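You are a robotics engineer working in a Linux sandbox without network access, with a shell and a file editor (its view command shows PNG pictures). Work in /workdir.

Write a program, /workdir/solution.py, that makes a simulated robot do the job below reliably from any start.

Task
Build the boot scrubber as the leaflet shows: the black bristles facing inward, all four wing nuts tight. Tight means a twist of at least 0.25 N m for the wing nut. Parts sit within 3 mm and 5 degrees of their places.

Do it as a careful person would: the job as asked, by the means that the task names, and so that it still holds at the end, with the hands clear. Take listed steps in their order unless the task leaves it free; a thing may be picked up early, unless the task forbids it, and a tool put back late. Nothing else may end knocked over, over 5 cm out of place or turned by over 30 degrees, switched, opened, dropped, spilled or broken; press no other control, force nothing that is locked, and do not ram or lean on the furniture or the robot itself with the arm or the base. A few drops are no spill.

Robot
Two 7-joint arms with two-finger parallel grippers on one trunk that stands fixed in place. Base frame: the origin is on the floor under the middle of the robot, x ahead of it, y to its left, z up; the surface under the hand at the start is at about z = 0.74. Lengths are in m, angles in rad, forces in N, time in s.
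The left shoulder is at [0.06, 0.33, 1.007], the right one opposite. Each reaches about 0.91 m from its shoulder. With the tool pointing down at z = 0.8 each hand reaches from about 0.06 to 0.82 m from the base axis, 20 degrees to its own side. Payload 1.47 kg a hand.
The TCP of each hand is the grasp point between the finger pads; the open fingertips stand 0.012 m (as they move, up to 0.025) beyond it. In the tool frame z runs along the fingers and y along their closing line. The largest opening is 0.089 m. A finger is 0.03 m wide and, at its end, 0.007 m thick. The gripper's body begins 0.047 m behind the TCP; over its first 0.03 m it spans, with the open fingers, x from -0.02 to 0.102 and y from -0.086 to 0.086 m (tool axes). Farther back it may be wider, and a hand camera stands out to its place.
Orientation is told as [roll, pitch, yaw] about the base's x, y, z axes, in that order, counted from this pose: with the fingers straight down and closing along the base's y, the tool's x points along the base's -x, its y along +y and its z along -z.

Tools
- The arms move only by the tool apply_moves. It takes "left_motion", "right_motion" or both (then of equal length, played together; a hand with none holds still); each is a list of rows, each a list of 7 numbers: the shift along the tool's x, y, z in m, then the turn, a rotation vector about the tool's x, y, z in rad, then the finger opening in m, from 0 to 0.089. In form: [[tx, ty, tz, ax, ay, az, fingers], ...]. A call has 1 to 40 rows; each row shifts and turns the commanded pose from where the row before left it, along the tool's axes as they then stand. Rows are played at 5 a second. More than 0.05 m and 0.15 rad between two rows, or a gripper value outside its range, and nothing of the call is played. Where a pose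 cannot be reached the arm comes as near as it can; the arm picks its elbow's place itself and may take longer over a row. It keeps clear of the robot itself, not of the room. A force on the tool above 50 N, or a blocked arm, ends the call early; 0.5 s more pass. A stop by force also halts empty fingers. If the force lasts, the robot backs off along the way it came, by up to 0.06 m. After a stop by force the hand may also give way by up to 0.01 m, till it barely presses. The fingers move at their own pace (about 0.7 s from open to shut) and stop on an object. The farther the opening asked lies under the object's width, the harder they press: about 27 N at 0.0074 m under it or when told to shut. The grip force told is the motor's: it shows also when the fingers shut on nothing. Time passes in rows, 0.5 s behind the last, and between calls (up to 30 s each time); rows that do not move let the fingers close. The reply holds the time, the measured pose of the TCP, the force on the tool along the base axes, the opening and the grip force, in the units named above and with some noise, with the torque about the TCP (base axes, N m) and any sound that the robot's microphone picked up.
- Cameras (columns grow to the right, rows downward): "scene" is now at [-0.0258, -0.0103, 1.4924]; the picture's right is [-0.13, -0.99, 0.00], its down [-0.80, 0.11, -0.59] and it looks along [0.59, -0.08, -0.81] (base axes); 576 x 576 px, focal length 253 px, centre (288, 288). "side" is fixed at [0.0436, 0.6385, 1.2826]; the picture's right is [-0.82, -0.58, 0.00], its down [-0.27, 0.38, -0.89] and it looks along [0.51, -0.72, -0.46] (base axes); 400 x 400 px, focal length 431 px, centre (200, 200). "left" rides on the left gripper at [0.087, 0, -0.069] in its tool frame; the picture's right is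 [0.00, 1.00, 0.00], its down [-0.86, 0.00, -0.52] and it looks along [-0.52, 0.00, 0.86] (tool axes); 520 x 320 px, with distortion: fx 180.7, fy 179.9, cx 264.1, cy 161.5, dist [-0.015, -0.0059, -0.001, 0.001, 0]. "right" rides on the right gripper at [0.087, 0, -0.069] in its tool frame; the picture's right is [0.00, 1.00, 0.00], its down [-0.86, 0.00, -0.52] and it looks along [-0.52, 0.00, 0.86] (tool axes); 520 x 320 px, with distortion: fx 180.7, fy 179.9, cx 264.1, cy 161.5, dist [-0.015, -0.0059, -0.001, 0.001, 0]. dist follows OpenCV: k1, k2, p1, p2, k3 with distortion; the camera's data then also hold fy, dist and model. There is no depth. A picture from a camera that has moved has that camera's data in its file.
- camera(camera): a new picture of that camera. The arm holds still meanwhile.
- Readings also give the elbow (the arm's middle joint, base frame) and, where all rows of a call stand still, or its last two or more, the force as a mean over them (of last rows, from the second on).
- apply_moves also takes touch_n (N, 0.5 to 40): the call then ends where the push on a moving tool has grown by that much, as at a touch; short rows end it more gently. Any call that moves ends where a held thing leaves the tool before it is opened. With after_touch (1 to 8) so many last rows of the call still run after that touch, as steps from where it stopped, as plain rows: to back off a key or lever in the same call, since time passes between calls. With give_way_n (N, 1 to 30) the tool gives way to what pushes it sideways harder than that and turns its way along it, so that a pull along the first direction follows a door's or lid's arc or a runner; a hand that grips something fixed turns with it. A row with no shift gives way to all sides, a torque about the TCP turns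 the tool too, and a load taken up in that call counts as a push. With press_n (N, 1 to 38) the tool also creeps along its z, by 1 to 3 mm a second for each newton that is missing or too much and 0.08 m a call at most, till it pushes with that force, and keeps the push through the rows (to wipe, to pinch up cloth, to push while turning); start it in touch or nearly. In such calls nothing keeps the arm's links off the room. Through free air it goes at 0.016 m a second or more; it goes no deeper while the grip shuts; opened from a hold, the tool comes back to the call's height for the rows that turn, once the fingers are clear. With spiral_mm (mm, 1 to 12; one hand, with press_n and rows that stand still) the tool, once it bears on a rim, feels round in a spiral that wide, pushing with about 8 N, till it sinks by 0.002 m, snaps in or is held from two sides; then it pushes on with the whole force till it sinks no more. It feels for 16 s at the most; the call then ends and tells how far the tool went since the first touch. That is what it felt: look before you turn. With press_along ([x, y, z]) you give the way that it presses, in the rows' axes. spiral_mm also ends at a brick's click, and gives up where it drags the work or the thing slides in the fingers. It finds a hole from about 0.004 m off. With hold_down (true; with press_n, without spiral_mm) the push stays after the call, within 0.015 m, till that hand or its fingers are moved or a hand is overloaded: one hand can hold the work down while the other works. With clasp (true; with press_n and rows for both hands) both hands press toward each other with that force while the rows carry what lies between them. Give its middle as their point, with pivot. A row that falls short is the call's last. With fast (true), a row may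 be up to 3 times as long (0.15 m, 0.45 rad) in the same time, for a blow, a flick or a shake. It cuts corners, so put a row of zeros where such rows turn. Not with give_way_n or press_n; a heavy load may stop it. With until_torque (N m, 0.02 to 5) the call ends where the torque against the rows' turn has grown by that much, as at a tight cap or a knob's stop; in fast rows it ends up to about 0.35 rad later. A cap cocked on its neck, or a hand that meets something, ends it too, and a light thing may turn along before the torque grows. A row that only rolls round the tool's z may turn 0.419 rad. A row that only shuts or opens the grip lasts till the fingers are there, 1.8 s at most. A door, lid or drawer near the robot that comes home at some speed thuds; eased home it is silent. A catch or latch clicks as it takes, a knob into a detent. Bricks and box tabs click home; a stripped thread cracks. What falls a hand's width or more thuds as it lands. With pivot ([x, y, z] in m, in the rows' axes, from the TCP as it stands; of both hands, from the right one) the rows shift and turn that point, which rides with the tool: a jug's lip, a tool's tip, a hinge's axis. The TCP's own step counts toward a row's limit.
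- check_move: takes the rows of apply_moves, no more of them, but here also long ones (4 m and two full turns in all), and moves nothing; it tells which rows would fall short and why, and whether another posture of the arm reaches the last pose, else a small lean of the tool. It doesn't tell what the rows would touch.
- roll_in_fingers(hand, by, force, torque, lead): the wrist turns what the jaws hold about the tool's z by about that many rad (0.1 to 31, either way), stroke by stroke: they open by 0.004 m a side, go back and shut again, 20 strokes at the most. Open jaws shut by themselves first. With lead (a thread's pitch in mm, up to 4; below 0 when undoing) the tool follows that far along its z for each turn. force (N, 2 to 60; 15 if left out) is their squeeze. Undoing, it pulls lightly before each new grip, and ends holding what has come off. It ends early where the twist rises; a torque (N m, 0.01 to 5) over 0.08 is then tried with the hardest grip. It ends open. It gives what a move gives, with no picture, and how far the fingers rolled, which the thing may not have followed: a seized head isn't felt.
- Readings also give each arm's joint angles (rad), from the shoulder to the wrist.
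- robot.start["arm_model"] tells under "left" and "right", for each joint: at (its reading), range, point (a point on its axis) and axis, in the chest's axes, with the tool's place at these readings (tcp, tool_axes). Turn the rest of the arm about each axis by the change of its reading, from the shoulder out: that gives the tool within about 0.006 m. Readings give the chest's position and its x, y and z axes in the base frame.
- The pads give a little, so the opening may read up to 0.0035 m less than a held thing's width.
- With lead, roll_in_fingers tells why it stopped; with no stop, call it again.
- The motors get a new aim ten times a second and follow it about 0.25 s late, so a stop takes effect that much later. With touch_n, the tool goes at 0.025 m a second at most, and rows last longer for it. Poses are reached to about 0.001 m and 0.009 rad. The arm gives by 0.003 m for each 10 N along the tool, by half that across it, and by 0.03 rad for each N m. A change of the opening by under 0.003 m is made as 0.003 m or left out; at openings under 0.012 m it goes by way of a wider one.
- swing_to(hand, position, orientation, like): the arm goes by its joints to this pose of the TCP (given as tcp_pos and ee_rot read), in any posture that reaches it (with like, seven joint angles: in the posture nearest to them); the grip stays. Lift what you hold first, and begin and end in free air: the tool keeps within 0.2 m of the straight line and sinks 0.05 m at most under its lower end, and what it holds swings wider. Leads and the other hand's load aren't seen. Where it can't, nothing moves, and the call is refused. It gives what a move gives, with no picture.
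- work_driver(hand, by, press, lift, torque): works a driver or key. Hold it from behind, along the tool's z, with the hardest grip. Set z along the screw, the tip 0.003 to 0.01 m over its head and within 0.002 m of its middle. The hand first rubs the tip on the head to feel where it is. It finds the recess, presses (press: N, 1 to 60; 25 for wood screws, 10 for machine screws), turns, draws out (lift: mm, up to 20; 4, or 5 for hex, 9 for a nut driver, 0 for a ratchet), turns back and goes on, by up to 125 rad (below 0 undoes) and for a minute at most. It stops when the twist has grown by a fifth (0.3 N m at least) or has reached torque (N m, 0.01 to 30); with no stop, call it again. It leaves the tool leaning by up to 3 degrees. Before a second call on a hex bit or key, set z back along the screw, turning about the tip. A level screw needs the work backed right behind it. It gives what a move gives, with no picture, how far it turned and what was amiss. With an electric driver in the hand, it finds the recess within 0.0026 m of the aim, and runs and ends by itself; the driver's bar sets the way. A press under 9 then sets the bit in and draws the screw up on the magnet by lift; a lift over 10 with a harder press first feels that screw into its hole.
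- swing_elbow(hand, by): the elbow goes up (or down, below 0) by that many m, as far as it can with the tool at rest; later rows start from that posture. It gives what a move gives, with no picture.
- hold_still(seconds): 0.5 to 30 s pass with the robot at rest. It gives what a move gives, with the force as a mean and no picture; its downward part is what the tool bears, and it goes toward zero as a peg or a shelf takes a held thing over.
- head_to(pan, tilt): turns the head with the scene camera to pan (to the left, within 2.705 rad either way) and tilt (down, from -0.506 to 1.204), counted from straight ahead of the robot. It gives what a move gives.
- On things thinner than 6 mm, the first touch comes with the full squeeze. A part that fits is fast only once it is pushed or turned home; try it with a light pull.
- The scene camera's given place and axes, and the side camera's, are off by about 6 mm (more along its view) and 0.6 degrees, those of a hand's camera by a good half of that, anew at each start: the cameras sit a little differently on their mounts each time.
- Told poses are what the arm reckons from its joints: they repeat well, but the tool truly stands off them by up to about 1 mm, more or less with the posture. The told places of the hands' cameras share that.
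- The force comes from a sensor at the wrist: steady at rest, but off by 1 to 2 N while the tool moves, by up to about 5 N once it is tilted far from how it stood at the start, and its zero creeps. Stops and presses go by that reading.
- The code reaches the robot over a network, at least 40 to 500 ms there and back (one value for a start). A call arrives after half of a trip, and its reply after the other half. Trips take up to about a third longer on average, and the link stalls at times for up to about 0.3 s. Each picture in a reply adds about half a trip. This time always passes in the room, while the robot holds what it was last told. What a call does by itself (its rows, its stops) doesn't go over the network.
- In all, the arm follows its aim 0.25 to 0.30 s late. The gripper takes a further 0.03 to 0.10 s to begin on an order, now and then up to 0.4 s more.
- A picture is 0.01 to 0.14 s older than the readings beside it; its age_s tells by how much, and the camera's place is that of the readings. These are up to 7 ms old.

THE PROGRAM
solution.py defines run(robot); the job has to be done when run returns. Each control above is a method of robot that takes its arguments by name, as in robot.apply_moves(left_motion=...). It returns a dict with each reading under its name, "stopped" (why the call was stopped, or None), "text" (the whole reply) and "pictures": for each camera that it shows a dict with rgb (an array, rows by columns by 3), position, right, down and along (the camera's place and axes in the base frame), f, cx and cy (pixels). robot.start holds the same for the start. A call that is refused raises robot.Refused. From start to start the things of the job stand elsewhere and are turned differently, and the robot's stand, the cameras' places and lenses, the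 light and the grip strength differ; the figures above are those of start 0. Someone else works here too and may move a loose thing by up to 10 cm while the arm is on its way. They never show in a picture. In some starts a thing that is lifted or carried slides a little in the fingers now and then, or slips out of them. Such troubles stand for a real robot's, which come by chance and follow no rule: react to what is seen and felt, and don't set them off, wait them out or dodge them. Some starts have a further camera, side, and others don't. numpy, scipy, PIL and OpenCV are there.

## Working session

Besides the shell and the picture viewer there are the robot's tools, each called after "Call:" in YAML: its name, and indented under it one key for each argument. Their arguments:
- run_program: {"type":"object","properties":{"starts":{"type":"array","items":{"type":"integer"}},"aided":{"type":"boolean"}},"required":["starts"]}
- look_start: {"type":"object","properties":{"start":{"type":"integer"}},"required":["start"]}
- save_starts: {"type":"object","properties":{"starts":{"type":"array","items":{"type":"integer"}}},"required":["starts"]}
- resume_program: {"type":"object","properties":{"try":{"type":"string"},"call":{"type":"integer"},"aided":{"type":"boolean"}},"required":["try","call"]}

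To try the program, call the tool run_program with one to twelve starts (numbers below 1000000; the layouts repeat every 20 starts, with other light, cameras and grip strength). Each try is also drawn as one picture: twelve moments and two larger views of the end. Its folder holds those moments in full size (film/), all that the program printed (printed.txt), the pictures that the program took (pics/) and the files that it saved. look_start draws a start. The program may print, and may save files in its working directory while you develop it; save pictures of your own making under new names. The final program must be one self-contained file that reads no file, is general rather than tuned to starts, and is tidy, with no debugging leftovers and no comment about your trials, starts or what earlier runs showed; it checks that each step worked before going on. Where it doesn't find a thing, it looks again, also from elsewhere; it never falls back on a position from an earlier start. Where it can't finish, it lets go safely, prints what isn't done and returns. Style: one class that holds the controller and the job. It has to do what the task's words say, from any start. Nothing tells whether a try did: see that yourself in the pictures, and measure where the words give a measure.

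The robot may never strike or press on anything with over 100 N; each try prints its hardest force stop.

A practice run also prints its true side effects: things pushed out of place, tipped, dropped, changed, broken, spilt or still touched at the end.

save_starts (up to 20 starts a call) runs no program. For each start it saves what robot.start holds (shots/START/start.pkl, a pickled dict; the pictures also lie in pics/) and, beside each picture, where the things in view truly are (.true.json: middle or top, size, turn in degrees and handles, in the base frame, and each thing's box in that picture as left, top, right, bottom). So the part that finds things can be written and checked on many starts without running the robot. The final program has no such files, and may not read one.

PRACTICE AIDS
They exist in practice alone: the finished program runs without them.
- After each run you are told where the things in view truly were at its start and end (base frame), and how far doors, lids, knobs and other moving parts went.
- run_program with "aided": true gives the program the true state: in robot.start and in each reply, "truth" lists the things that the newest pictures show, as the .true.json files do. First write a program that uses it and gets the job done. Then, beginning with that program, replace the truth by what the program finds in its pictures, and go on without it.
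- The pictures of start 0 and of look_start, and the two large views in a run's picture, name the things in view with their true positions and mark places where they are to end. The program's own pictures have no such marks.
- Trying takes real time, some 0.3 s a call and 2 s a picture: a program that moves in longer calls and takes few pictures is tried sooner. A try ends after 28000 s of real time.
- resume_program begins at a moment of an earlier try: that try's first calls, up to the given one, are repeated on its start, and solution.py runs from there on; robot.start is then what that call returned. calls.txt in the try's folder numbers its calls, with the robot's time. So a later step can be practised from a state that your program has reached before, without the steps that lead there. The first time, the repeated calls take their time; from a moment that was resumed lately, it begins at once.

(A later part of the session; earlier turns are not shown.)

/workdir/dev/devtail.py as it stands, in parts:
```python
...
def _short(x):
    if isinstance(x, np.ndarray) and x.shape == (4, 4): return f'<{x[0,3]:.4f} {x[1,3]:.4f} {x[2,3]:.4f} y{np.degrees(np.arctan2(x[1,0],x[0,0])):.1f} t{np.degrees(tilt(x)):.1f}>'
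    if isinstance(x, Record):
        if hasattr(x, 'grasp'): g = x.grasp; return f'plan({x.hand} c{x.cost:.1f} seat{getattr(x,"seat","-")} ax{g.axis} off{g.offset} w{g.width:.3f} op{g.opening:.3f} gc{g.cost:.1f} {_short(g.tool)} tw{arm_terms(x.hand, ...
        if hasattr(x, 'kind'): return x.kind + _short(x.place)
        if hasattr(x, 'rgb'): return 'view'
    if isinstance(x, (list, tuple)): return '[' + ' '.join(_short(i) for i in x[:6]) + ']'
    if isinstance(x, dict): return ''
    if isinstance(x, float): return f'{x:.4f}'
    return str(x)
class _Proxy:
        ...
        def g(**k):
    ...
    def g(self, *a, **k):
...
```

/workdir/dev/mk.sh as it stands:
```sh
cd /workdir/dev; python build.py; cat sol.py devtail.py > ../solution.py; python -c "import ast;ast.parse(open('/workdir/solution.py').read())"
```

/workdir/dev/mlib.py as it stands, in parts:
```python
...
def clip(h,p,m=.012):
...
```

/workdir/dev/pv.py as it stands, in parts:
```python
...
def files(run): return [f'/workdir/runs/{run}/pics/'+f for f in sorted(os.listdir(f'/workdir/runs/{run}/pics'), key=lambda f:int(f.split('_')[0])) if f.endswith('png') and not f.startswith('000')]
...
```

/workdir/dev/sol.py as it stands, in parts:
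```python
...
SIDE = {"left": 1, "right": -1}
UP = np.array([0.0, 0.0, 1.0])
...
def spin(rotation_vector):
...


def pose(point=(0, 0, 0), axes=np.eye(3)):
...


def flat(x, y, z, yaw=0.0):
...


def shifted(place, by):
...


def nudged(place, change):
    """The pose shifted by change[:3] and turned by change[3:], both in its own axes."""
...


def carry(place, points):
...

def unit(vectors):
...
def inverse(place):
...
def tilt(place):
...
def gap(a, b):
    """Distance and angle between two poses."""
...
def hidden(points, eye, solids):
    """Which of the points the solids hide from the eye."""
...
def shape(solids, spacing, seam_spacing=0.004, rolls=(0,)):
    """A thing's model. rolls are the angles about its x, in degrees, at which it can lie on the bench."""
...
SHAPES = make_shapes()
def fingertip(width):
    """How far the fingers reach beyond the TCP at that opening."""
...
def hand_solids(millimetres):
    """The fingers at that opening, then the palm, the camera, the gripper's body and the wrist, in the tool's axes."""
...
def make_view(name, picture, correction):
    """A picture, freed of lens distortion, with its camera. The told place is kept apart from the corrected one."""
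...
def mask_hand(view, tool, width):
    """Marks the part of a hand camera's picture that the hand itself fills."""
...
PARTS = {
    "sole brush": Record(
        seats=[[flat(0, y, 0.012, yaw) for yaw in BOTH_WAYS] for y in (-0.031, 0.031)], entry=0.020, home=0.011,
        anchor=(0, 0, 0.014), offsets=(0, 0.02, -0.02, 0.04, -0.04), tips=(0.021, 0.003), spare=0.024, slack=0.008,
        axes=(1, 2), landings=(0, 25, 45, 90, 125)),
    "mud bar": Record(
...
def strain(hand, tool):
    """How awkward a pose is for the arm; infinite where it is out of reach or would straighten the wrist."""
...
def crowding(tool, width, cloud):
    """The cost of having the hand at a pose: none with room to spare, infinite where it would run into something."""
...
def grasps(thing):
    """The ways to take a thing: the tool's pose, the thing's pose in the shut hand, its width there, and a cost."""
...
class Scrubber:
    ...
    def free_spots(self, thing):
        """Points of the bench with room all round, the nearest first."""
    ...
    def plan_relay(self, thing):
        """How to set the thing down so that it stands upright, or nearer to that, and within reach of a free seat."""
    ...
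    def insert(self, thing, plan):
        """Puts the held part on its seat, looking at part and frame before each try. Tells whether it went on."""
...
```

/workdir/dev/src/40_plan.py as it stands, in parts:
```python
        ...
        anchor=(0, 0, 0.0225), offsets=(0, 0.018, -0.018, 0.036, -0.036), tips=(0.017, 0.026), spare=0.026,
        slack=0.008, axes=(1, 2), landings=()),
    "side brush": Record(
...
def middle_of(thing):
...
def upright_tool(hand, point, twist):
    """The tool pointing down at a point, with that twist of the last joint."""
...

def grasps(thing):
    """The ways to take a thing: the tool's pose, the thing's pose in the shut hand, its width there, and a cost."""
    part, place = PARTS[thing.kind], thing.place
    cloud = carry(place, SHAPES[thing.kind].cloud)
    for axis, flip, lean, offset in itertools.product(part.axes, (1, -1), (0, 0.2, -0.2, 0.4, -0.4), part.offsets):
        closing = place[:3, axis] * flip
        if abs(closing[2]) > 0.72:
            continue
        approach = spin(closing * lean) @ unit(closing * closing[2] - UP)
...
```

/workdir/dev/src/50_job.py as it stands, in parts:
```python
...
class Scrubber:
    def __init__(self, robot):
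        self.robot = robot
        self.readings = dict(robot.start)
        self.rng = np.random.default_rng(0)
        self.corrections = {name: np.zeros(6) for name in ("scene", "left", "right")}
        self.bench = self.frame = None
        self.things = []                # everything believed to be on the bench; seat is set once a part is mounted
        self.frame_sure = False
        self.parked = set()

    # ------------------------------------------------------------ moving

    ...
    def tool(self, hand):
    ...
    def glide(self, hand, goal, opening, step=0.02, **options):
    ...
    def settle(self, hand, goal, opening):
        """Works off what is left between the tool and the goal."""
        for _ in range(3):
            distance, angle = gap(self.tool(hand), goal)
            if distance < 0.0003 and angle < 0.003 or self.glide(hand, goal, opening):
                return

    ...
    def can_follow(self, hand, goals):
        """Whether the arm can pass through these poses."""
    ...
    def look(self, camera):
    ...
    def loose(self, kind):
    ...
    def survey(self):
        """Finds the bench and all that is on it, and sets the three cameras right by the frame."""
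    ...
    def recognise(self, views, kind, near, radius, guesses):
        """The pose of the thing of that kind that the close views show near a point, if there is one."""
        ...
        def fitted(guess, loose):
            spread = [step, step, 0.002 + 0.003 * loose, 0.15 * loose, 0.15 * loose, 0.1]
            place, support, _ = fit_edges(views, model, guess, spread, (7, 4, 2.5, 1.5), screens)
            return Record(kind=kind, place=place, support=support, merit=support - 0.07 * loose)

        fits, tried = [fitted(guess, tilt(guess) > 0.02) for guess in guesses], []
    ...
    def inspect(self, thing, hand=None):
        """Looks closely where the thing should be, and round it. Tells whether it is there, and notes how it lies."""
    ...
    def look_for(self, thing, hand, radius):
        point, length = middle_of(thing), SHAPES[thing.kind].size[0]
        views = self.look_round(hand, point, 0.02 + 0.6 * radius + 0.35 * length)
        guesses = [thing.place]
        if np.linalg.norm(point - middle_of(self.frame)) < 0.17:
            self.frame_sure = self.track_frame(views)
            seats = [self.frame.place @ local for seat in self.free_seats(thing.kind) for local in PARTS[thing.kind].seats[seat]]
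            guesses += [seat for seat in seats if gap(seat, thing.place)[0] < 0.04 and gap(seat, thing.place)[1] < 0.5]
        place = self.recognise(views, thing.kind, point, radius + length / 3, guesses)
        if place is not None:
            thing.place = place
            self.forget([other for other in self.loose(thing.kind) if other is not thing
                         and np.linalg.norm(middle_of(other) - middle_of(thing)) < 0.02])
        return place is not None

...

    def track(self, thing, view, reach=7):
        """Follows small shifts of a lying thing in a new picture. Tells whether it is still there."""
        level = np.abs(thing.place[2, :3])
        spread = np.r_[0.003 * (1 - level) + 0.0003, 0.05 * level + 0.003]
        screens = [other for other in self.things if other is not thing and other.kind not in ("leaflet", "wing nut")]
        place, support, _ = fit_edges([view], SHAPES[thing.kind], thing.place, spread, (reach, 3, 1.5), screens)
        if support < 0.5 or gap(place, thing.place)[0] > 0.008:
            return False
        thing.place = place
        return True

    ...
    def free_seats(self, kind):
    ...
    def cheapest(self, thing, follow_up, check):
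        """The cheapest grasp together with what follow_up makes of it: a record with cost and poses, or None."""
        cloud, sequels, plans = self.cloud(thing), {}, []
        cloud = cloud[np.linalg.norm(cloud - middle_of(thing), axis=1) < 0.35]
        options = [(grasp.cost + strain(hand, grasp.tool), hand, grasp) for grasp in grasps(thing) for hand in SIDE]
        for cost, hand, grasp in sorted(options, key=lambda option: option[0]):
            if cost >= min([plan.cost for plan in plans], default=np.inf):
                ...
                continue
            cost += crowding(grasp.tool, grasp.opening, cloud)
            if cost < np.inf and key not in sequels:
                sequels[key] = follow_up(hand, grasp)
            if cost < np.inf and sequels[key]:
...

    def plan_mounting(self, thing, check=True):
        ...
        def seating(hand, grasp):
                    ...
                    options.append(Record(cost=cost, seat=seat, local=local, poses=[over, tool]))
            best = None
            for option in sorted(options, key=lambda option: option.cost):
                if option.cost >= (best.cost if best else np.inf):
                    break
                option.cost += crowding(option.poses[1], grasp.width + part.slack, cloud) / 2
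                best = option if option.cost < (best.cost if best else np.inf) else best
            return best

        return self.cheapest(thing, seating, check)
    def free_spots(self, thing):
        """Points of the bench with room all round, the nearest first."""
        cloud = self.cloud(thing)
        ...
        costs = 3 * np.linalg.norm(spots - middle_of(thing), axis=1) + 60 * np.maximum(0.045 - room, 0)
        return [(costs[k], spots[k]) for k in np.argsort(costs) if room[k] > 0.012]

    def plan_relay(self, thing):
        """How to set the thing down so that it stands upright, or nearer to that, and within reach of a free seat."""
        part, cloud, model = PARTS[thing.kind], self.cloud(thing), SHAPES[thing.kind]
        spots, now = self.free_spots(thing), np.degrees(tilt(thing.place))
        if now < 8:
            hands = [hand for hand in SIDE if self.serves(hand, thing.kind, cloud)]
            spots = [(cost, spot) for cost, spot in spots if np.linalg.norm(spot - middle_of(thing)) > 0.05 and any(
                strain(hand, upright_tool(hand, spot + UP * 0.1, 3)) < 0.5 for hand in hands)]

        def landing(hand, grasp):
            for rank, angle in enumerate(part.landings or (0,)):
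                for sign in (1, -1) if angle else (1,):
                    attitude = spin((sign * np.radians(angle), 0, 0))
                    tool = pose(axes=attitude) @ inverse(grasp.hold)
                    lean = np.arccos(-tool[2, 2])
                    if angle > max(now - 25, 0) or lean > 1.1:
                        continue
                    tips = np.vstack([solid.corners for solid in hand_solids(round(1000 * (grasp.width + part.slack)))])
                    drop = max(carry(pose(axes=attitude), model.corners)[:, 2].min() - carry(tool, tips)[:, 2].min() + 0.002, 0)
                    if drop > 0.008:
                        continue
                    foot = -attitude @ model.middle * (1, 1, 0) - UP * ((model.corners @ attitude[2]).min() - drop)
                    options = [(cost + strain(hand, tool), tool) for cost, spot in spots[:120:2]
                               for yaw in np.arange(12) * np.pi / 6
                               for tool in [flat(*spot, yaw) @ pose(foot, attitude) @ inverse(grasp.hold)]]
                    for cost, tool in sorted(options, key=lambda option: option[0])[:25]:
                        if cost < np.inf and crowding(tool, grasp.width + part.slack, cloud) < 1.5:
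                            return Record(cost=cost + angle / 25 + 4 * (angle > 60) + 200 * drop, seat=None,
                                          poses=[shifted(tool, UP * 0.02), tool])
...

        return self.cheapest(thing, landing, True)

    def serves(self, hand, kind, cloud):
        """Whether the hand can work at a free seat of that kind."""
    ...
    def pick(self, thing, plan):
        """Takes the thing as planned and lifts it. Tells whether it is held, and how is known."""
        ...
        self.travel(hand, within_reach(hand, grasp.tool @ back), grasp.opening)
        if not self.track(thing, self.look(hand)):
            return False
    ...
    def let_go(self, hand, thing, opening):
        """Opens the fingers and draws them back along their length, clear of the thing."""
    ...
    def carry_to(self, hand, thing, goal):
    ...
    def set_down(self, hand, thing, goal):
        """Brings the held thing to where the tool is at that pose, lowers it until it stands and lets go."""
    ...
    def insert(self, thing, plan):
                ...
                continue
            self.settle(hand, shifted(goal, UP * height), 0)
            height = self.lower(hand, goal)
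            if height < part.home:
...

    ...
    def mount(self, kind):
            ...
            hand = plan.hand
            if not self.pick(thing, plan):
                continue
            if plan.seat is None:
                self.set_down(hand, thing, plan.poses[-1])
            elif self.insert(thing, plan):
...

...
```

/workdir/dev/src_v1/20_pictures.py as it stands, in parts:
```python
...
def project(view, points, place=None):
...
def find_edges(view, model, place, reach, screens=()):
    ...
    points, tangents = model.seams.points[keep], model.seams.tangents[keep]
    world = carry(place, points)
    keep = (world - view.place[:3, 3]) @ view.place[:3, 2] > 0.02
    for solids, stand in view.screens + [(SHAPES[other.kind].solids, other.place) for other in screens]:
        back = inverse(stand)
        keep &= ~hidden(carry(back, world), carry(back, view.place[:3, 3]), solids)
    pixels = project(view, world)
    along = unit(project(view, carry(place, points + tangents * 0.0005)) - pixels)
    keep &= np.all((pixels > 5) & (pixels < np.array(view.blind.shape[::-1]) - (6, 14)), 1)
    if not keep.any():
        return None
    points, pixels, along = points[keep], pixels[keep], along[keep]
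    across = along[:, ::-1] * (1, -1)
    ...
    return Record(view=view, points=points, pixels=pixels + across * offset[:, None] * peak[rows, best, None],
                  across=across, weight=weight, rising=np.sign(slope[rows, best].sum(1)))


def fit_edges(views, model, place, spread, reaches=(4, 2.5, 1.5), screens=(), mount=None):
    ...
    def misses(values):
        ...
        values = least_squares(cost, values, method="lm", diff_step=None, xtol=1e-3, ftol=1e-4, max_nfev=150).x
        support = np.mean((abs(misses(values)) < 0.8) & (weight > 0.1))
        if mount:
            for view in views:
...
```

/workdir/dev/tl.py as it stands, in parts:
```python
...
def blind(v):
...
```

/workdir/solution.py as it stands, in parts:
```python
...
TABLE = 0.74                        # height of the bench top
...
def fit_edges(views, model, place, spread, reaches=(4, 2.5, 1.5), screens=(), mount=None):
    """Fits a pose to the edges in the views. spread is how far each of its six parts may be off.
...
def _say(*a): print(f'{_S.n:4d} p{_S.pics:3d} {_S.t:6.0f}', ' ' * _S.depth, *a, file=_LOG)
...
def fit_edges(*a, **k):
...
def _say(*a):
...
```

```bash
cd /workdir; python - <<'E'
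import pickle,glob,numpy as np
np.set_printoptions(precision=2,suppress=True,linewidth=150)
seqs=[]
for f in glob.glob('runs/012_start*/rec.pkl'):
    st,rec,cases=pickle.load(open(f,'rb')); cur=[]
    for n,k,r in rec:
        m=k.get('left_motion') or k.get('right_motion')
        if n=='apply_moves' and len(k)==1 and len(m)==2 and np.abs(m[0][:3]).max()<0.004 and not np.abs(m[1][:6]).max()>1e-9:
            cur.append((np.hypot(*m[0][:2])*1e3,abs(m[0][2])*1e3,np.linalg.norm(m[0][3:6])*1e3))
        else:
            if cur: seqs.append(cur)
            cur=[]
print(np.bincount([len(s) for s in seqs]))
a=np.array([s for s in seqs if len(s)==3])
print(np.percentile(a,[50,90],axis=0))
E
cat > dev/cases.py <<'E'
import pickle,sys,copy,numpy as np
sys.path.insert(0,'/workdir/dev')
import sol
from sol import *
from PIL import Image
import pv
np.set_printoptions(precision=4,suppress=True,linewidth=200)
class Fake:
    Refused=type('R',(Exception,),{})
    def __init__(s,st): s.start=st
    def check_move(s,**k): return {'text':''}
def load(run): return pickle.load(open(f'/workdir/runs/{run}/rec.pkl','rb'))
def view_of(run,rec,v,corr):
    pics=[(a,b) for n,k,r in rec if isinstance(r,dict) for a,b in r['pictures'].items()]
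    name,p=pics[v.pic-1]; p=dict(p,rgb=np.array(Image.open(pv.files(run)[v.pic-1]).convert('RGB')))
    w=make_view(name,p,corr[name])
    if v.tool is not None: mask_hand(w,v.tool,v.width)
    return w
def restore(run,data,c):
    st,rec,_=data; job=Scrubber(Fake(st)); job.readings=dict(c['read']); job.things=copy.deepcopy(c['things']); job.bench=c['bench']; job.corrections=c['corr']
    job.frame=next(t for t in job.things if t.kind=='frame'); job.frame_sure=True
    def fix(x):
        if isinstance(x,Record) and hasattr(x,'pic'): return view_of(run,rec,x,c['corr'])
        if isinstance(x,Record) and hasattr(x,'kind'): return next((t for t in job.things if t.kind==x.kind and np.allclose(t.place,x.place)),x)
        if isinstance(x,list): return [fix(i) for i in x]
        return x
    return job,fix(c['args'])
def sh(x): return 'None' if x is None else f'<{x[0,3]:.4f} {x[1,3]:.4f} {x[2,3]:.4f} y{np.degrees(np.arctan2(x[1,0],x[0,0])):.0f} t{np.degrees(tilt(x)):.0f}>'
E
cat dev/pv.py
```

```text
[  0  13  15 501]
[[[0.52 0.36 5.62]
  [0.49 0.3  5.55]
  [0.5  0.3  5.56]]

 [[0.92 2.15 9.27]
  [0.87 0.71 8.93]
  [0.87 0.71 8.75]]]
import sys, os, cv2, numpy as np
def files(run): return [f'/workdir/runs/{run}/pics/'+f for f in sorted(os.listdir(f'/workdir/runs/{run}/pics'), key=lambda f:int(f.split('_')[0])) if f.endswith('png') and not f.startswith('000')]
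if __name__=='__main__':
    ims=[]
    for a in sys.argv[1:]:
        if '_start' in a: fs=files(a); run=a; continue
        im=cv2.imread(fs[int(a)-1]); im=cv2.resize(im,(780,480) if im.shape[1]==520 else (480,480),interpolation=cv2.INTER_CUBIC); cv2.putText(im,run+' p'+a,(3,14),0,.5,(0,255,255),1); ims.append(im)
    M=np.zeros((-(-len(ims)//2)*480,1560 if len(ims)>1 else 780,3),np.uint8)
    for k,i in enumerate(ims): M[k//2*480:k//2*480+480,k%2*780:k%2*780+i.shape[1]]=i
    cv2.imwrite('/workdir/view/a0.png',M)
```

```bash
cd /workdir/dev; python - <<'E'
import re
p='src/20_pictures.py'; s=open(p).read()
s=s.replace("""    world = carry(place, points)
    keep = (world - view.place[:3, 3]) @ view.place[:3, 2] > 0.02
    for solids, stand in view.screens + [(SHAPES[other.kind].solids, other.place) for other in screens]:
        back = inverse(stand)
        keep &= ~hidden(carry(back, world), carry(back, view.place[:3, 3]), solids)
    pixels = project(view, world)
    along = unit(project(view, carry(place, points + tangents * 0.0005)) - pixels)
    keep &= np.all((pixels > 5) & (pixels < np.array(view.blind.shape[::-1]) - (6, 14)), 1)
    if not keep.any():
""","""    world = carry(place, points)
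    pixels = project(view, world)
    along = unit(project(view, carry(place, points + tangents * 0.0005)) - pixels)
    keep = (world - view.place[:3, 3]) @ view.place[:3, 2] > 0.02
    keep &= np.all((pixels > 5) & (pixels < np.array(view.blind.shape[::-1]) - (6, 14)), 1)
    framed = keep.sum()
    for solids, stand in view.screens + [(SHAPES[other.kind].solids, other.place) for other in screens]:
        back = inverse(stand)
        keep &= ~hidden(carry(back, world), carry(back, view.place[:3, 3]), solids)
    if not keep.any():
""")
s=s.replace("across=across, weight=weight, rising=np.sign(slope[rows, best].sum(1)))","across=across, weight=weight, rising=np.sign(slope[rows, best].sum(1)), framed=framed)")
s=s.replace("""        support = np.mean((abs(misses(values)) < 0.8) & (weight > 0.1))
""","""        borne_out = (abs(misses(values)) < 0.8) & (weight > 0.1)
        support = borne_out.sum() / max(len(borne_out), 0.45 * sum(e.framed for e in edges), 15 * len(views))
""")
open(p,'w').write(s)
p='src/50_job.py'; s=open(p).read()
s=s.replace("""        for _ in range(3):
            distance, angle = gap(self.tool(hand), goal)
            if distance < 0.0003 and angle < 0.003 or self.glide(hand, goal, opening):""","""        for _ in range(2):
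            distance, angle = gap(self.tool(hand), goal)
            if distance < 0.001 and angle < 0.011 or self.glide(hand, goal, opening):""")
s=s.replace("""            self.settle(hand, shifted(goal, UP * height), 0)
""","""            self.glide(hand, shifted(goal, UP * height), 0)
""")
s=s.replace("""            return Record(kind=kind, place=place, support=support, merit=support - 0.07 * loose)
""","""            away = np.linalg.norm(carry(place, model.middle) - near)
            return Record(kind=kind, place=place, support=support, merit=support - 0.07 * loose - 1.5 * away)
""")
s=s.replace("gap(seat, thing.place)[0] < 0.04 and gap(seat, thing.place)[1] < 0.5]","gap(seat, thing.place)[0] < 0.04 and gap(seat, thing.place)[1] < 1.6]")
open(p,'w').write(s)
E
sh mk.sh; cat > t_rec.py <<'E'
from cases import *
import glob,os
for run in sys.argv[1:]:
    data=load(run)
    for c in data[2]:
        if c['name']!='recognise': continue
        views,kind,near,radius,guesses=c['args']
        if kind!='wing nut' or near[2]<0.8: continue
        job,(views,kind,near,radius,guesses)=restore(run,data,c)
        guesses=guesses[:1]+[s for seat in job.free_seats(kind) for l in PARTS[kind].seats[seat] for s in [job.frame.place@l] if gap(s,guesses[0])[0]<0.04 and gap(s,guesses[0])[1]<1.6]
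        r=job.recognise(views,kind,near,radius,guesses)
        tr=[o for o in c['truth'] if o['name']==kind]
        def err(x):
            if x is None or not tr: return 'None'
            m=carry(x,SHAPES[kind].middle); o=min(tr,key=lambda o:np.linalg.norm(m-o['centre'])); return f"{np.linalg.norm(m-o['centre'])*1e3:.1f}mm t{np.degrees(tilt(x)):.0f}/{o['tilt']} away{np.linalg.norm(m-near)*1e3:.0f}"
        a,b=err(c['result']),err(r)
        print(run,c['n'],a,'|',b)
E
python t_rec.py 012_start3 012_start5 012_start17 012_start7 012_start2 | awk '{print}' | cut -c1-110
```

```text
012_start3 133 0.8mm t0/0 away0 | 0.8mm t0/0 away0
012_start3 263 1.4mm t0/0 away1 | 1.4mm t0/0 away1
012_start3 295 0.7mm t0/0 away2 | 0.7mm t0/0 away2
012_start3 425 1.3mm t0/0 away1 | 1.3mm t0/0 away1
012_start3 457 0.5mm t0/0 away2 | 0.5mm t0/0 away2
012_start3 591 0.4mm t1/0 away1 | 0.4mm t1/0 away1
012_start3 633 51.0mm t19/0 away56 | 1.3mm t0/0 away4
012_start5 245 1.0mm t0/0 away1 | 1.0mm t0/0 away1
012_start5 373 0.5mm t0/0 away0 | 0.5mm t0/0 away0
012_start5 405 1.1mm t0/0 away1 | 1.1mm t0/0 away1
012_start5 537 0.6mm t0/0 away0 | 0.6mm t0/0 away0
012_start5 570 1.4mm t0/0 away1 | 1.4mm t0/0 away1
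012_start5 698 1.1mm t0/0 away0 | 1.1mm t0/0 away0
012_start5 730 104.8mm t0/0 away105 | 1.1mm t0/0 away1
012_start17 133 1.4mm t0/0 away1 | 1.4mm t0/0 away1
012_start17 255 1.6mm t0/0 away1 | 1.6mm t0/0 away1
012_start17 287 1.1mm t0/0 away164 | 1.2mm t0/0 away0
012_start17 317 4.6mm t5/5 away12 | None
012_start17 325 102.7mm t0/0 away115 | 1.0mm t0/0 away12
012_start7 236 0.9mm t0/0 away137 | 0.4mm t0/0 away0
012_start7 264 1.0mm t0/0 away198 | 1.0mm t0/0 away198
012_start7 403 0.7mm t0/0 away1 | 0.7mm t0/0 away1
012_start7 531 0.5mm t0/0 away1 | 0.5mm t0/0 away1
012_start7 567 0.8mm t0/0 away4 | 0.8mm t0/0 away4
012_start7 706 1.0mm t0/0 away0 | 1.0mm t0/0 away0
012_start2 350 0.6mm t0/0 away1 | 0.6mm t0/0 away1
012_start2 478 0.6mm t0/0 away2 | 0.6mm t0/0 away2
012_start2 511 103.2mm t0/0 away102 | 1.7mm t0/0 away1
012_start2 532 None | 5.1mm t95/0 away31
012_start2 536 2.9mm t0/0 away179 | 1.8mm t0/0 away33
012_start2 569 1.5mm t0/0 away1 | 1.5mm t0/0 away1
012_start2 694 1.8mm t0/0 away2 | 1.8mm t0/0 away2
012_start2 726 None | 1.9mm t0/0 away1
012_start2 730 18.0mm t160/0 away17 | 2.0mm t0/0 away1
012_start2 734 None | None
012_start2 766 None | None
012_start2 770 93.3mm t0/0 away98 | 94.8mm t0/0 away99
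012_start2 816 3.6mm t19/0 away3 | 2.3mm t0/0 away2
012_start2 844 1.2mm t0/0 away3 | 1.2mm t0/0 away3
012_start2 976 1.4mm t0/0 away1 | 1.4mm t0/0 away1
```

```bash
cd /workdir/dev; cat > t_rel.py <<'E'
from cases import *
import time
for run in sys.argv[1:]:
    data=load(run)
    for c in data[2]:
        if c['name']!='plan_relay': continue
        job,(thing,)=restore(run,data,c)
        if thing.place[2,3]>0.76: continue
        print(run,c['n'],sh(thing.place),thing.place[2,:3])
        cloud=job.cloud(thing); gs=list(grasps(thing))
        rows=sorted([(g.cost+strain(h,g.tool)+crowding(g.tool,g.opening,cloud),g.cost,strain(h,g.tool),crowding(g.tool,g.opening,cloud),h,g.axis,g.width,sh(g.tool)) for g in gs for h in SIDE])
        print(len(gs),sum(r[0]<np.inf for r in rows),sum(r[2]<np.inf for r in rows))
        for r in rows[:4]: print('  ',[round(float(x),2) if not isinstance(x,str) else x for x in r])
        t=time.time(); p=job.plan_relay(thing); print(' plan',p and (p.hand,round(p.cost,1),sh(p.grasp.tool),sh(p.poses[-1]),sh(p.poses[-1]@p.grasp.hold)),round(time.time()-t,1))
E
python t_rel.py 012_start2 012_start7
```

```text
012_start2 983 <0.6326 0.0193 0.7494 y-31 t95> [-0.2021  0.9753 -0.0896]
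12 16 20
   [0.74, 0.0, 0.42, 0.31, 'right', 0.0, 0.04, '<0.6279 0.0047 0.7663 y59 t168>']
   [1.18, 0.0, 0.86, 0.31, 'left', 0.0, 0.04, '<0.6279 0.0047 0.7663 y59 t168>']
   [1.48, 0.6, 0.42, 0.46, 'right', 0.0, 0.04, '<0.6279 0.0047 0.7663 y59 t168>']
   [1.8, 1.44, 0.05, 0.31, 'left', 0.0, 0.04, '<0.6244 0.0068 0.7728 y59 t179>']
 plan None 0.0
012_start7 721 <0.3904 -0.2052 0.7487 y-173 t92> [ 0.2038  0.9787 -0.0264]
12 24 24
   [1.52, 0.6, 0.41, 0.51, 'right', 0.0, 0.04, '<0.3922 -0.1899 0.7665 y-83 t168>']
   [1.52, 0.6, 0.41, 0.51, 'right', 0.0, 0.04, '<0.3922 -0.1899 0.7665 y97 t168>']
   [1.94, 1.44, 0.05, 0.45, 'right', 0.0, 0.04, '<0.3881 -0.1904 0.7730 y-83 t179>']
   [1.94, 1.44, 0.05, 0.45, 'right', 0.0, 0.04, '<0.3881 -0.1904 0.7730 y97 t179>']
 plan ('right', np.float64(5.4), '<0.3922 -0.1899 0.7665 y97 t168>', '<0.5500 -0.2141 0.7664 y90 t118>', '<0.5500 -0.2052 0.7445 y180 t30>') 0.1
012_start7 735 <0.3904 -0.2068 0.7491 y-171 t100> [ 0.1622  0.9727 -0.1661]
12 24 24
   [1.48, 0.6, 0.33, 0.55, 'right', 0.0, 0.04, '<0.3907 -0.1918 0.7651 y-81 t171>']
   [1.48, 0.6, 0.33, 0.55, 'right', 0.0, 0.04, '<0.3907 -0.1918 0.7651 y99 t171>']
   [1.92, 1.44, 0.03, 0.45, 'right', 0.0, 0.04, '<0.3864 -0.1924 0.7714 y-81 t179>']
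   [1.92, 1.44, 0.03, 0.45, 'right', 0.0, 0.04, '<0.3864 -0.1924 0.7714 y99 t179>']
 plan None 0.0
```

```bash
cd /workdir/dev; python - <<'E'
p='src/40_plan.py'; s=open(p).read()
i=s.index('def grasps(thing):')
s=s[:i]+'''def approaches(thing):
    """Ways to bring the hand to a thing: its pose at the point of the pinch, the thing's axis it closes along, a cost."""
    part, place = PARTS[thing.kind], thing.place
    leans, slides = (0, 0.2, -0.2, 0.4, -0.4), (0,)
    if tilt(place) > 0.5 and 0 in part.axes:
        leans, slides = (*leans, 0.6, -0.6), (0, 0.007, -0.007)
    for axis, flip, lean, offset, slide in itertools.product(part.axes, (1, -1), leans, part.offsets, slides):
        own = place[:3, axis] * flip
        for closing in [own] * int(abs(own[2]) < 0.72) + [unit(own * (1, 1, 0))] * int(0.08 < abs(own[2]) < 0.45):
            approach = spin(closing * lean) @ unit(closing * closing[2] - UP)
            base = pose(carry(place, np.add(part.anchor, (offset, 0, 0))),
                        np.c_[np.cross(closing, approach), closing, approach])
            yield base @ pose((slide, 0, 0)), axis, 45 * abs(offset) + 60 * abs(slide) + abs(lean) + 0.3 * (closing is not own)


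def grasps(thing):
    """The ways to take a thing: the tool's pose, the thing's pose in the shut hand, its width there, and a cost."""
    part, place = PARTS[thing.kind], thing.place
    cloud = carry(place, SHAPES[thing.kind].cloud)
    for base, axis, cost in approaches(thing):
        local = carry(inverse(base), cloud)
        window = local[abs(local[:, 0]) < 0.015]
        corner = 0.013 * abs(base[2, 0]) + (np.ptp(window[:, 1]) / 2 + 0.01) * abs(base[2, 1])
        room = base[2, 3] - carry(base, window)[:, 2].min() - corner
        for rank, tips in enumerate(part.tips):
            tips = np.clip(room - 0.005, 0.001, tips) if tilt(place) > 0.3 and not rank else tips
            depth = (room - tips) / -base[2, 2]
            pinched = window[window[:, 2] < depth - 0.002, 1]
            width = np.ptp(pinched) if len(pinched) > 3 else 0
            if not 0.003 < width < 0.075 or axis == 0 and depth < 0.003:
                continue
            shut = nudged(base, np.array([0, (pinched.min() + pinched.max()) / 2, depth - fingertip(width), 0, 0, 0]))
            tip = pose((0, 0, fingertip(width)))
            for askew, spare in itertools.product((0, 0.18, -0.18), (part.spare, part.spare / 2)):
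                yield Record(tool=shut @ tip @ pose(axes=spin((askew, 0, 0))) @ pose((0, 0, -0.006 * bool(askew)))
                             @ inverse(tip), hold=inverse(shut) @ place, width=width, axis=axis, low=tips < 0.002,
                             opening=min(width + spare, 0.089),
                             cost=cost + 0.7 * rank + 8 * abs(askew) + 0.6 * (spare < part.spare))
'''
open(p,'w').write(s)
p='devtail.py'; s=open(p).read()
s=s.replace(" off{g.offset}","")
open(p,'w').write(s)
E
sh mk.sh; python t_rel.py 012_start2 012_start7
```

```text
012_start2 983 <0.6326 0.0193 0.7494 y-31 t95> [-0.2021  0.9753 -0.0896]
144 140 252
   [1.13, 0.3, 0.0, 0.83, 'left', 0.0, 0.04, '<0.6247 0.0066 0.7668 y59 t180>']
   [1.15, 0.3, 0.02, 0.83, 'right', 0.0, 0.04, '<0.6247 0.0066 0.7668 y59 t180>']
   [1.23, 0.72, 0.0, 0.51, 'left', 0.0, 0.04, '<0.6283 0.0126 0.7668 y59 t180>']
   [1.27, 0.72, 0.04, 0.51, 'right', 0.0, 0.04, '<0.6283 0.0126 0.7668 y59 t180>']
 plan None 0.3
012_start7 721 <0.3904 -0.2052 0.7487 y-173 t92> [ 0.2038  0.9787 -0.0264]
144 246 246
   [1.38, 0.9, 0.0, 0.48, 'right', 0.0, 0.04, '<0.3884 -0.1904 0.7670 y-83 t180>']
   [1.38, 0.9, 0.0, 0.48, 'right', 0.0, 0.04, '<0.3884 -0.1904 0.7670 y97 t180>']
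   [1.5, 1.32, 0.0, 0.18, 'right', 0.0, 0.04, '<0.3875 -0.1834 0.7670 y-83 t180>']
   [1.5, 1.32, 0.0, 0.18, 'right', 0.0, 0.04, '<0.3875 -0.1834 0.7670 y97 t180>']
 plan ('right', np.float64(5.4), '<0.3875 -0.1834 0.7670 y97 t180>', '<0.5520 -0.2110 0.7724 y120 t118>', '<0.5526 -0.2045 0.7445 y-150 t30>') 1.1
012_start7 735 <0.3904 -0.2068 0.7491 y-171 t100> [ 0.1622  0.9727 -0.1661]
132 224 224
   [1.31, 0.9, 0.0, 0.41, 'right', 0.0, 0.04, '<0.3877 -0.1922 0.7654 y-81 t180>']
   [1.31, 0.9, 0.0, 0.41, 'right', 0.0, 0.04, '<0.3877 -0.1922 0.7654 y99 t180>']
   [1.35, 1.32, 0.0, 0.03, 'right', 0.0, 0.04, '<0.3867 -0.1853 0.7654 y-81 t180>']
   [1.35, 1.32, 0.0, 0.03, 'right', 0.0, 0.04, '<0.3867 -0.1853 0.7654 y99 t180>']
 plan ('right', np.float64(5.2), '<0.3847 -0.1815 0.7658 y99 t169>', '<0.5456 -0.2115 0.7743 y86 t121>', '<0.5500 -0.2052 0.7445 y180 t30>') 0.6
```

```bash
cd /workdir/dev; python - <<'E'
p='src/50_job.py'; s=open(p).read()
i=s.index('        def landing(hand, grasp):'); j=s.index('        return self.cheapest(thing, landing, True)')
s=s[:i]+'''        def landing(hand, grasp):
            opening, options = grasp.width + part.slack, []
            fingers = carry(inverse(grasp.hold), np.vstack([solid.corners for solid in hand_solids(round(1000 * opening))]))
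            for angle in {sign * angle for angle in part.landings or (0,) for sign in (1, -1) if angle <= max(now - 25, 0)}:
                attitude = spin((np.radians(angle), 0, 0))
                foot = (model.corners @ attitude[2]).min()
                drop = max(foot - (fingers @ attitude[2]).min() + 0.002, 0)
                tool = pose(UP * (drop - foot) - attitude @ model.middle * (1, 1, 0), attitude) @ inverse(grasp.hold)
                if drop < 0.008 and tool[2, 2] < -0.42:
                    cost = abs(angle) / 25 + 4 * (abs(angle) > 60) + 200 * drop
                    options += [Record(cost=cost + far + strain(hand, goal), seat=None, poses=[shifted(goal, UP * 0.02), goal])
                                for far, spot in spots for yaw in np.arange(12) * np.pi / 6 for goal in [flat(*spot, yaw) @ tool]]
            return roomiest(options, opening, cloud)

'''+s[j:]
s=s.replace('''            best = None
            for option in sorted(options, key=lambda option: option.cost):
                if option.cost >= (best.cost if best else np.inf):
                    break
                option.cost += crowding(option.poses[1], grasp.width + part.slack, cloud) / 2
                best = option if option.cost < (best.cost if best else np.inf) else best
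            return best
''','''            return roomiest(options, grasp.width + part.slack, cloud)
''')
s=s.replace('''        """Points of the bench with room all round, the nearest first."""''','''        """Well spread points of the bench with room all round, each with a cost, the nearest first."""''')
s=s.replace('''        return [(costs[k], spots[k]) for k in np.argsort(costs) if room[k] > 0.012]
''','''        chosen = []
        for k in np.argsort(costs):
            if room[k] > 0.012 and all(np.linalg.norm(spots[k] - spot) > 0.06 for _, spot in chosen):
                chosen.append((costs[k], spots[k]))
        return chosen
''')
s=s.replace("for far, spot in spots for yaw","for far, spot in spots[:24] for yaw")
open(p,'w').write(s)
p='src/40_plan.py'; s=open(p).read()
s=s.replace('''def approaches(thing):''','''def roomiest(options, width, cloud):
    """The cheapest option once the crowding at its last pose is counted in, or None."""
    best = Record(cost=np.inf)
    for option in sorted(options, key=lambda option: option.cost)[:80]:
        if option.cost >= best.cost:
            break
        option.cost += crowding(option.poses[-1], width, cloud) / 2
        best = min(best, option, key=lambda option: option.cost)
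    return best if best.cost < np.inf else None


def approaches(thing):''')
open(p,'w').write(s)
E
sh mk.sh; python t_rel.py 012_start2 012_start7 | grep plan
```

```text
 plan None 0.3
 plan ('right', np.float64(5.4), '<0.3875 -0.1834 0.7670 y97 t180>', '<0.5520 -0.2110 0.7724 y120 t118>', '<0.5526 -0.2045 0.7445 y-150 t30>') 0.9
 plan ('right', np.float64(5.2), '<0.3847 -0.1815 0.7658 y99 t169>', '<0.5456 -0.2115 0.7743 y86 t121>', '<0.5500 -0.2052 0.7445 y180 t30>') 0.5
```

```bash
cd /workdir/dev; cat > t_x.py <<'E'
from cases import *
run='012_start2'; data=load(run)
c=[c for c in data[2] if c['name']=='plan_relay'][-1]
job,(thing,)=restore(run,data,c)
part,model=PARTS[thing.kind],SHAPES[thing.kind]
print(len(job.free_spots(thing)))
seen=set()
for g in grasps(thing):
    k=g.hold.tobytes()
    if k in seen: continue
    seen.add(k)
    fingers = carry(inverse(g.hold), np.vstack([solid.corners for solid in hand_solids(round(1000 * (g.width+part.slack)))]))
    out=[]
    for angle in (0,15,30):
        att=spin((np.radians(angle),0,0)); foot=(model.corners@att[2]).min(); drop=max(foot-(fingers@att[2]).min()+0.002,0)
        tool=pose(axes=att)@inverse(g.hold); out.append(f'{drop*1e3:.0f}/{np.degrees(np.arccos(-tool[2,2])):.0f}')
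    print(round(g.cost,2),sh(g.tool),out, round(crowding(g.tool,g.opening,job.cloud(thing)),1))
E
python t_x.py
```

```text
58
0.3 <0.6247 0.0066 0.7668 y59 t180> ['109/95', '83/80', '57/66'] 0.8
0.72 <0.6283 0.0126 0.7668 y59 t180> ['116/95', '90/80', '64/66'] 0.5
0.72 <0.6210 0.0006 0.7668 y59 t180> ['102/95', '76/80', '51/66'] 1.8
0.5 <0.6227 0.0034 0.7666 y59 t169> ['89/84', '63/69', '34/54'] 2.4
0.92 <0.6263 0.0093 0.7677 y59 t169> ['96/84', '70/69', '40/54'] 1.8
0.92 <0.6179 -0.0021 0.7668 y59 t169> ['82/84', '56/69', '27/54'] inf
0.5 <0.6266 0.0098 0.7666 y59 t169> ['143/107', '100/92', '78/77'] 1.0
0.92 <0.6289 0.0169 0.7669 y59 t169> ['151/107', '108/92', '84/77'] 0.7
0.92 <0.6230 0.0039 0.7677 y59 t169> ['137/107', '93/92', '71/77'] 1.5
1.12 <0.6243 0.0060 0.7677 y59 t157> ['77/72', '46/58', '14/43'] inf
1.12 <0.6241 0.0085 0.7692 y59 t157> ['194/118', '119/103', '88/89'] 0.7
1.32 <0.6221 0.0024 0.7677 y59 t146> ['54/61', '20/46', '1/32'] inf
0.3 <0.6247 0.0066 0.7668 y-121 t180> ['81/95', '16/80', '1/66'] inf
0.72 <0.6210 0.0006 0.7668 y-121 t180> ['74/95', '9/80', '0/66'] inf
0.72 <0.6283 0.0126 0.7668 y-121 t180> ['88/95', '23/80', '8/66'] inf
0.5 <0.6266 0.0098 0.7666 y-121 t169> ['143/107', '62/92', '10/77'] 3.1
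0.92 <0.6230 0.0039 0.7677 y-121 t169> ['137/107', '55/92', '3/77'] 3.6
0.92 <0.6289 0.0169 0.7669 y-121 t169> ['151/107', '69/92', '17/77'] 2.5
0.5 <0.6227 0.0034 0.7666 y-121 t169> ['29/84', '1/69', '0/54'] inf
0.92 <0.6179 -0.0021 0.7668 y-121 t169> ['22/84', '0/69', '0/54'] inf
0.92 <0.6263 0.0093 0.7677 y-121 t169> ['36/84', '7/69', '6/54'] inf
1.12 <0.6241 0.0085 0.7692 y-121 t157> ['194/118', '119/103', '42/89'] 1.3
1.12 <0.6243 0.0060 0.7677 y-121 t157> ['9/72', '6/58', '4/43'] inf
1.32 <0.6221 0.0024 0.7677 y-121 t146> ['7/61', '4/46', '1/32'] inf
```

```bash
cd /workdir/dev; python - <<'E'
p='src/50_job.py'; s=open(p).read()
i=s.index('    def plan_relay(self, thing):'); j=s.index('        return self.cheapest(thing, landing, True)')
s=s[:i]+'''    def plan_relay(self, thing):
        """How to set the thing down upright or nearer to that, else in the open, and within reach of a free seat."""
        part, cloud, model = PARTS[thing.kind], self.cloud(thing), SHAPES[thing.kind]
        spots, now = self.free_spots(thing), np.degrees(tilt(thing.place))
        attitudes = [(angle / 25 + 4 * (angle > 60), spin((sign * np.radians(angle), 0, 0)))
                     for angle in part.landings if angle < now - 25 or not angle for sign in (1, -1)[:1 + bool(angle)]]
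        if now > 8:
            attitudes.append((12, thing.place[:3, :3]))
        else:
            hands = [hand for hand in SIDE if self.serves(hand, thing.kind, cloud)]
            spots = [(cost, spot) for cost, spot in spots if np.linalg.norm(spot - middle_of(thing)) > 0.05 and any(
                strain(hand, upright_tool(hand, spot + UP * 0.1, 3)) < 0.5 for hand in hands)]

        def landing(hand, grasp):
            opening, options = grasp.width + part.slack, []
            fingers = carry(inverse(grasp.hold), np.vstack([solid.corners for solid in hand_solids(round(1000 * opening))]))
            for cost, attitude in attitudes:
                foot = (model.corners @ attitude[2]).min()
                drop = max(foot - (fingers @ attitude[2]).min() + 0.001, 0)
                tool = pose(UP * (drop - foot) - attitude @ model.middle * (1, 1, 0), attitude) @ inverse(grasp.hold)
                if drop < 0.008 and tool[2, 2] < -0.42:
                    options += [Record(cost=cost + 200 * drop + far + strain(hand, goal), seat=None,
                                       poses=[shifted(goal, UP * 0.02), goal])
                                for far, spot in spots[:24] for yaw in np.arange(12) * np.pi / 6
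                                for goal in [flat(*spot, yaw) @ tool]]
            return roomiest(options, opening, cloud)

'''+s[j:]
# neighbours are followed in the close views; failed grasps are remembered
s=s.replace('''        guesses = [thing.place]
        if np.linalg.norm(point''','''        guesses = [thing.place]
        for other in self.loose("peg board") + self.loose("rest"):
            if np.linalg.norm(middle_of(other) - point) < 0.17:
                self.track(other, views, 0.02)
        if np.linalg.norm(point''')
s=s.replace('''    def track(self, thing, view, reach=7):
        """Follows small shifts of a lying thing in a new picture. Tells whether it is still there."""
        level = np.abs(thing.place[2, :3])
        spread = np.r_[0.003 * (1 - level) + 0.0003, 0.05 * level + 0.003]
        screens = [other for other in self.things if other is not thing and other.kind not in ("leaflet", "wing nut")]
        place, support, _ = fit_edges([view], SHAPES[thing.kind], thing.place, spread, (reach, 3, 1.5), screens)
        if support < 0.5 or gap(place, thing.place)[0] > 0.008:
''','''    def track(self, thing, views, limit=0.008):
        """Follows small shifts of a lying thing in new pictures. Tells whether it is still there."""
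        level = np.abs(thing.place[2, :3])
        spread = np.r_[0.003 * (1 - level) + 0.0003, 0.05 * level + 0.003]
        screens = [other for other in self.things if other is not thing and other.kind not in ("leaflet", "wing nut")]
        place, support, _ = fit_edges(views, SHAPES[thing.kind], thing.place, spread, (900 * limit, 7, 3, 1.5), screens)
        if support < 0.5 or gap(place, thing.place)[0] > limit:
''')
s=s.replace("self.track(thing, self.look(hand))","self.track(thing, [self.look(hand)])")
s=s.replace("""        self.parked = set()
""","""        self.parked = set()
        self.misses = []                # tool poses at which a grasp came to nothing
""",1)
s=s.replace("""            cost += crowding(grasp.tool, grasp.opening, cloud)
""","""            cost += crowding(grasp.tool, grasp.opening, cloud)
            cost += sum(1.5 for miss in self.misses if np.all(np.less(gap(miss, grasp.tool), (0.0025, 0.1))))
""")
s=s.replace("""            if not self.pick(thing, plan):
                continue
""","""            if not self.pick(thing, plan):
                self.misses.append(plan.grasp.tool)
                continue
""")
open(p,'w').write(s)
p='src/40_plan.py'; s=open(p).read()
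s=s.replace("np.clip(room - 0.005, 0.001, tips)","np.clip(room - 0.008, 0.001, tips)")
s=s.replace("slack=0.008, axes=(1, 2), landings=()),","slack=0.008, axes=(1, 2), landings=(0,)),")
open(p,'w').write(s)
E
sh mk.sh; python t_rel.py 012_start2 012_start7 | grep plan
cat > x3.py <<'E'


def _right(job, thing):
    hand = None
    for k in range(6):
        if not job.inspect(thing, hand): _say('RESULT lost'); return False
        if tilt(thing.place) < 0.1 and thing.place[2, 3] < TABLE + 0.012: _say('RESULT upright after', k); return True
        plan = job.plan_relay(thing)
        if not plan: _say('RESULT no plan'); return False
        hand = plan.hand
        if job.pick(thing, plan): job.set_down(hand, thing, plan.poses[-1])
        else: job.misses.append(plan.grasp.tool)
    _say('RESULT too many')
def _topple(job, thing, rng):
    job.inspect(thing)
    part = PARTS[thing.kind]; keep = part.landings; part.landings = (0,)
    job.serves = lambda *a: True
    plan = job.plan_relay(thing); part.landings = keep
    if not plan or not job.pick(thing, plan): return
    hand = plan.hand; spot = plan.poses[-1][:3, 3]
    for _ in range(200):
        goal = upright_tool(hand, spot + UP * 0.035, rng.uniform(1, 5))
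        goal = goal @ pose(axes=spin((0, rng.choice([-1, 1]) * 1.05, 0) if thing.kind == 'wing nut' else (rng.choice([-1, 1]) * 1.05, 0, 0)))
        if thing.kind != 'wing nut': goal = shifted(goal, UP * 0.03)
        if strain(hand, goal) < 3 and crowding(goal, 0.07, job.cloud(thing)) < 1 and job.can_follow(hand, [goal]): break
    job.carry_to(hand, thing, goal); job.let_go(hand, thing, 0.085); thing.place = shifted(thing.place, UP * (TABLE + 0.005 - thing.place[2, 3]))
def _TEST(job):
    job.survey(); rng = np.random.default_rng(int(job.robot.start['left_joint angles'][0] * 1e4) % 1000 + 1000)
    nuts = job.loose('wing nut')
    for thing in nuts: _right(job, thing)
    for thing in nuts[:2]:
        _say('TOPPLE'); _topple(job, thing, rng); _right(job, thing)
    for kind in ('side brush', 'sole brush'):
        thing = job.loose(kind)[rng.integers(2)]
        _say('TOPPLE'); _topple(job, thing, rng); _right(job, thing)
E
cat x3.py >> ../solution.py
```

```text
 plan ('left', np.float64(13.8), '<0.6283 0.0126 0.7645 y59 t180>', '<0.6512 0.0272 0.7647 y59 t180>', '<0.6556 0.0338 0.7497 y-31 t95>') 1.2
 plan ('right', np.float64(5.4), '<0.3875 -0.1834 0.7643 y97 t180>', '<0.5513 -0.2087 0.7711 y120 t118>', '<0.5526 -0.2045 0.7445 y-150 t30>') 1.8
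 plan ('right', np.float64(5.2), '<0.3847 -0.1815 0.7658 y99 t169>', '<0.5456 -0.2115 0.7743 y86 t121>', '<0.5500 -0.2052 0.7445 y180 t30>') 1.5
```

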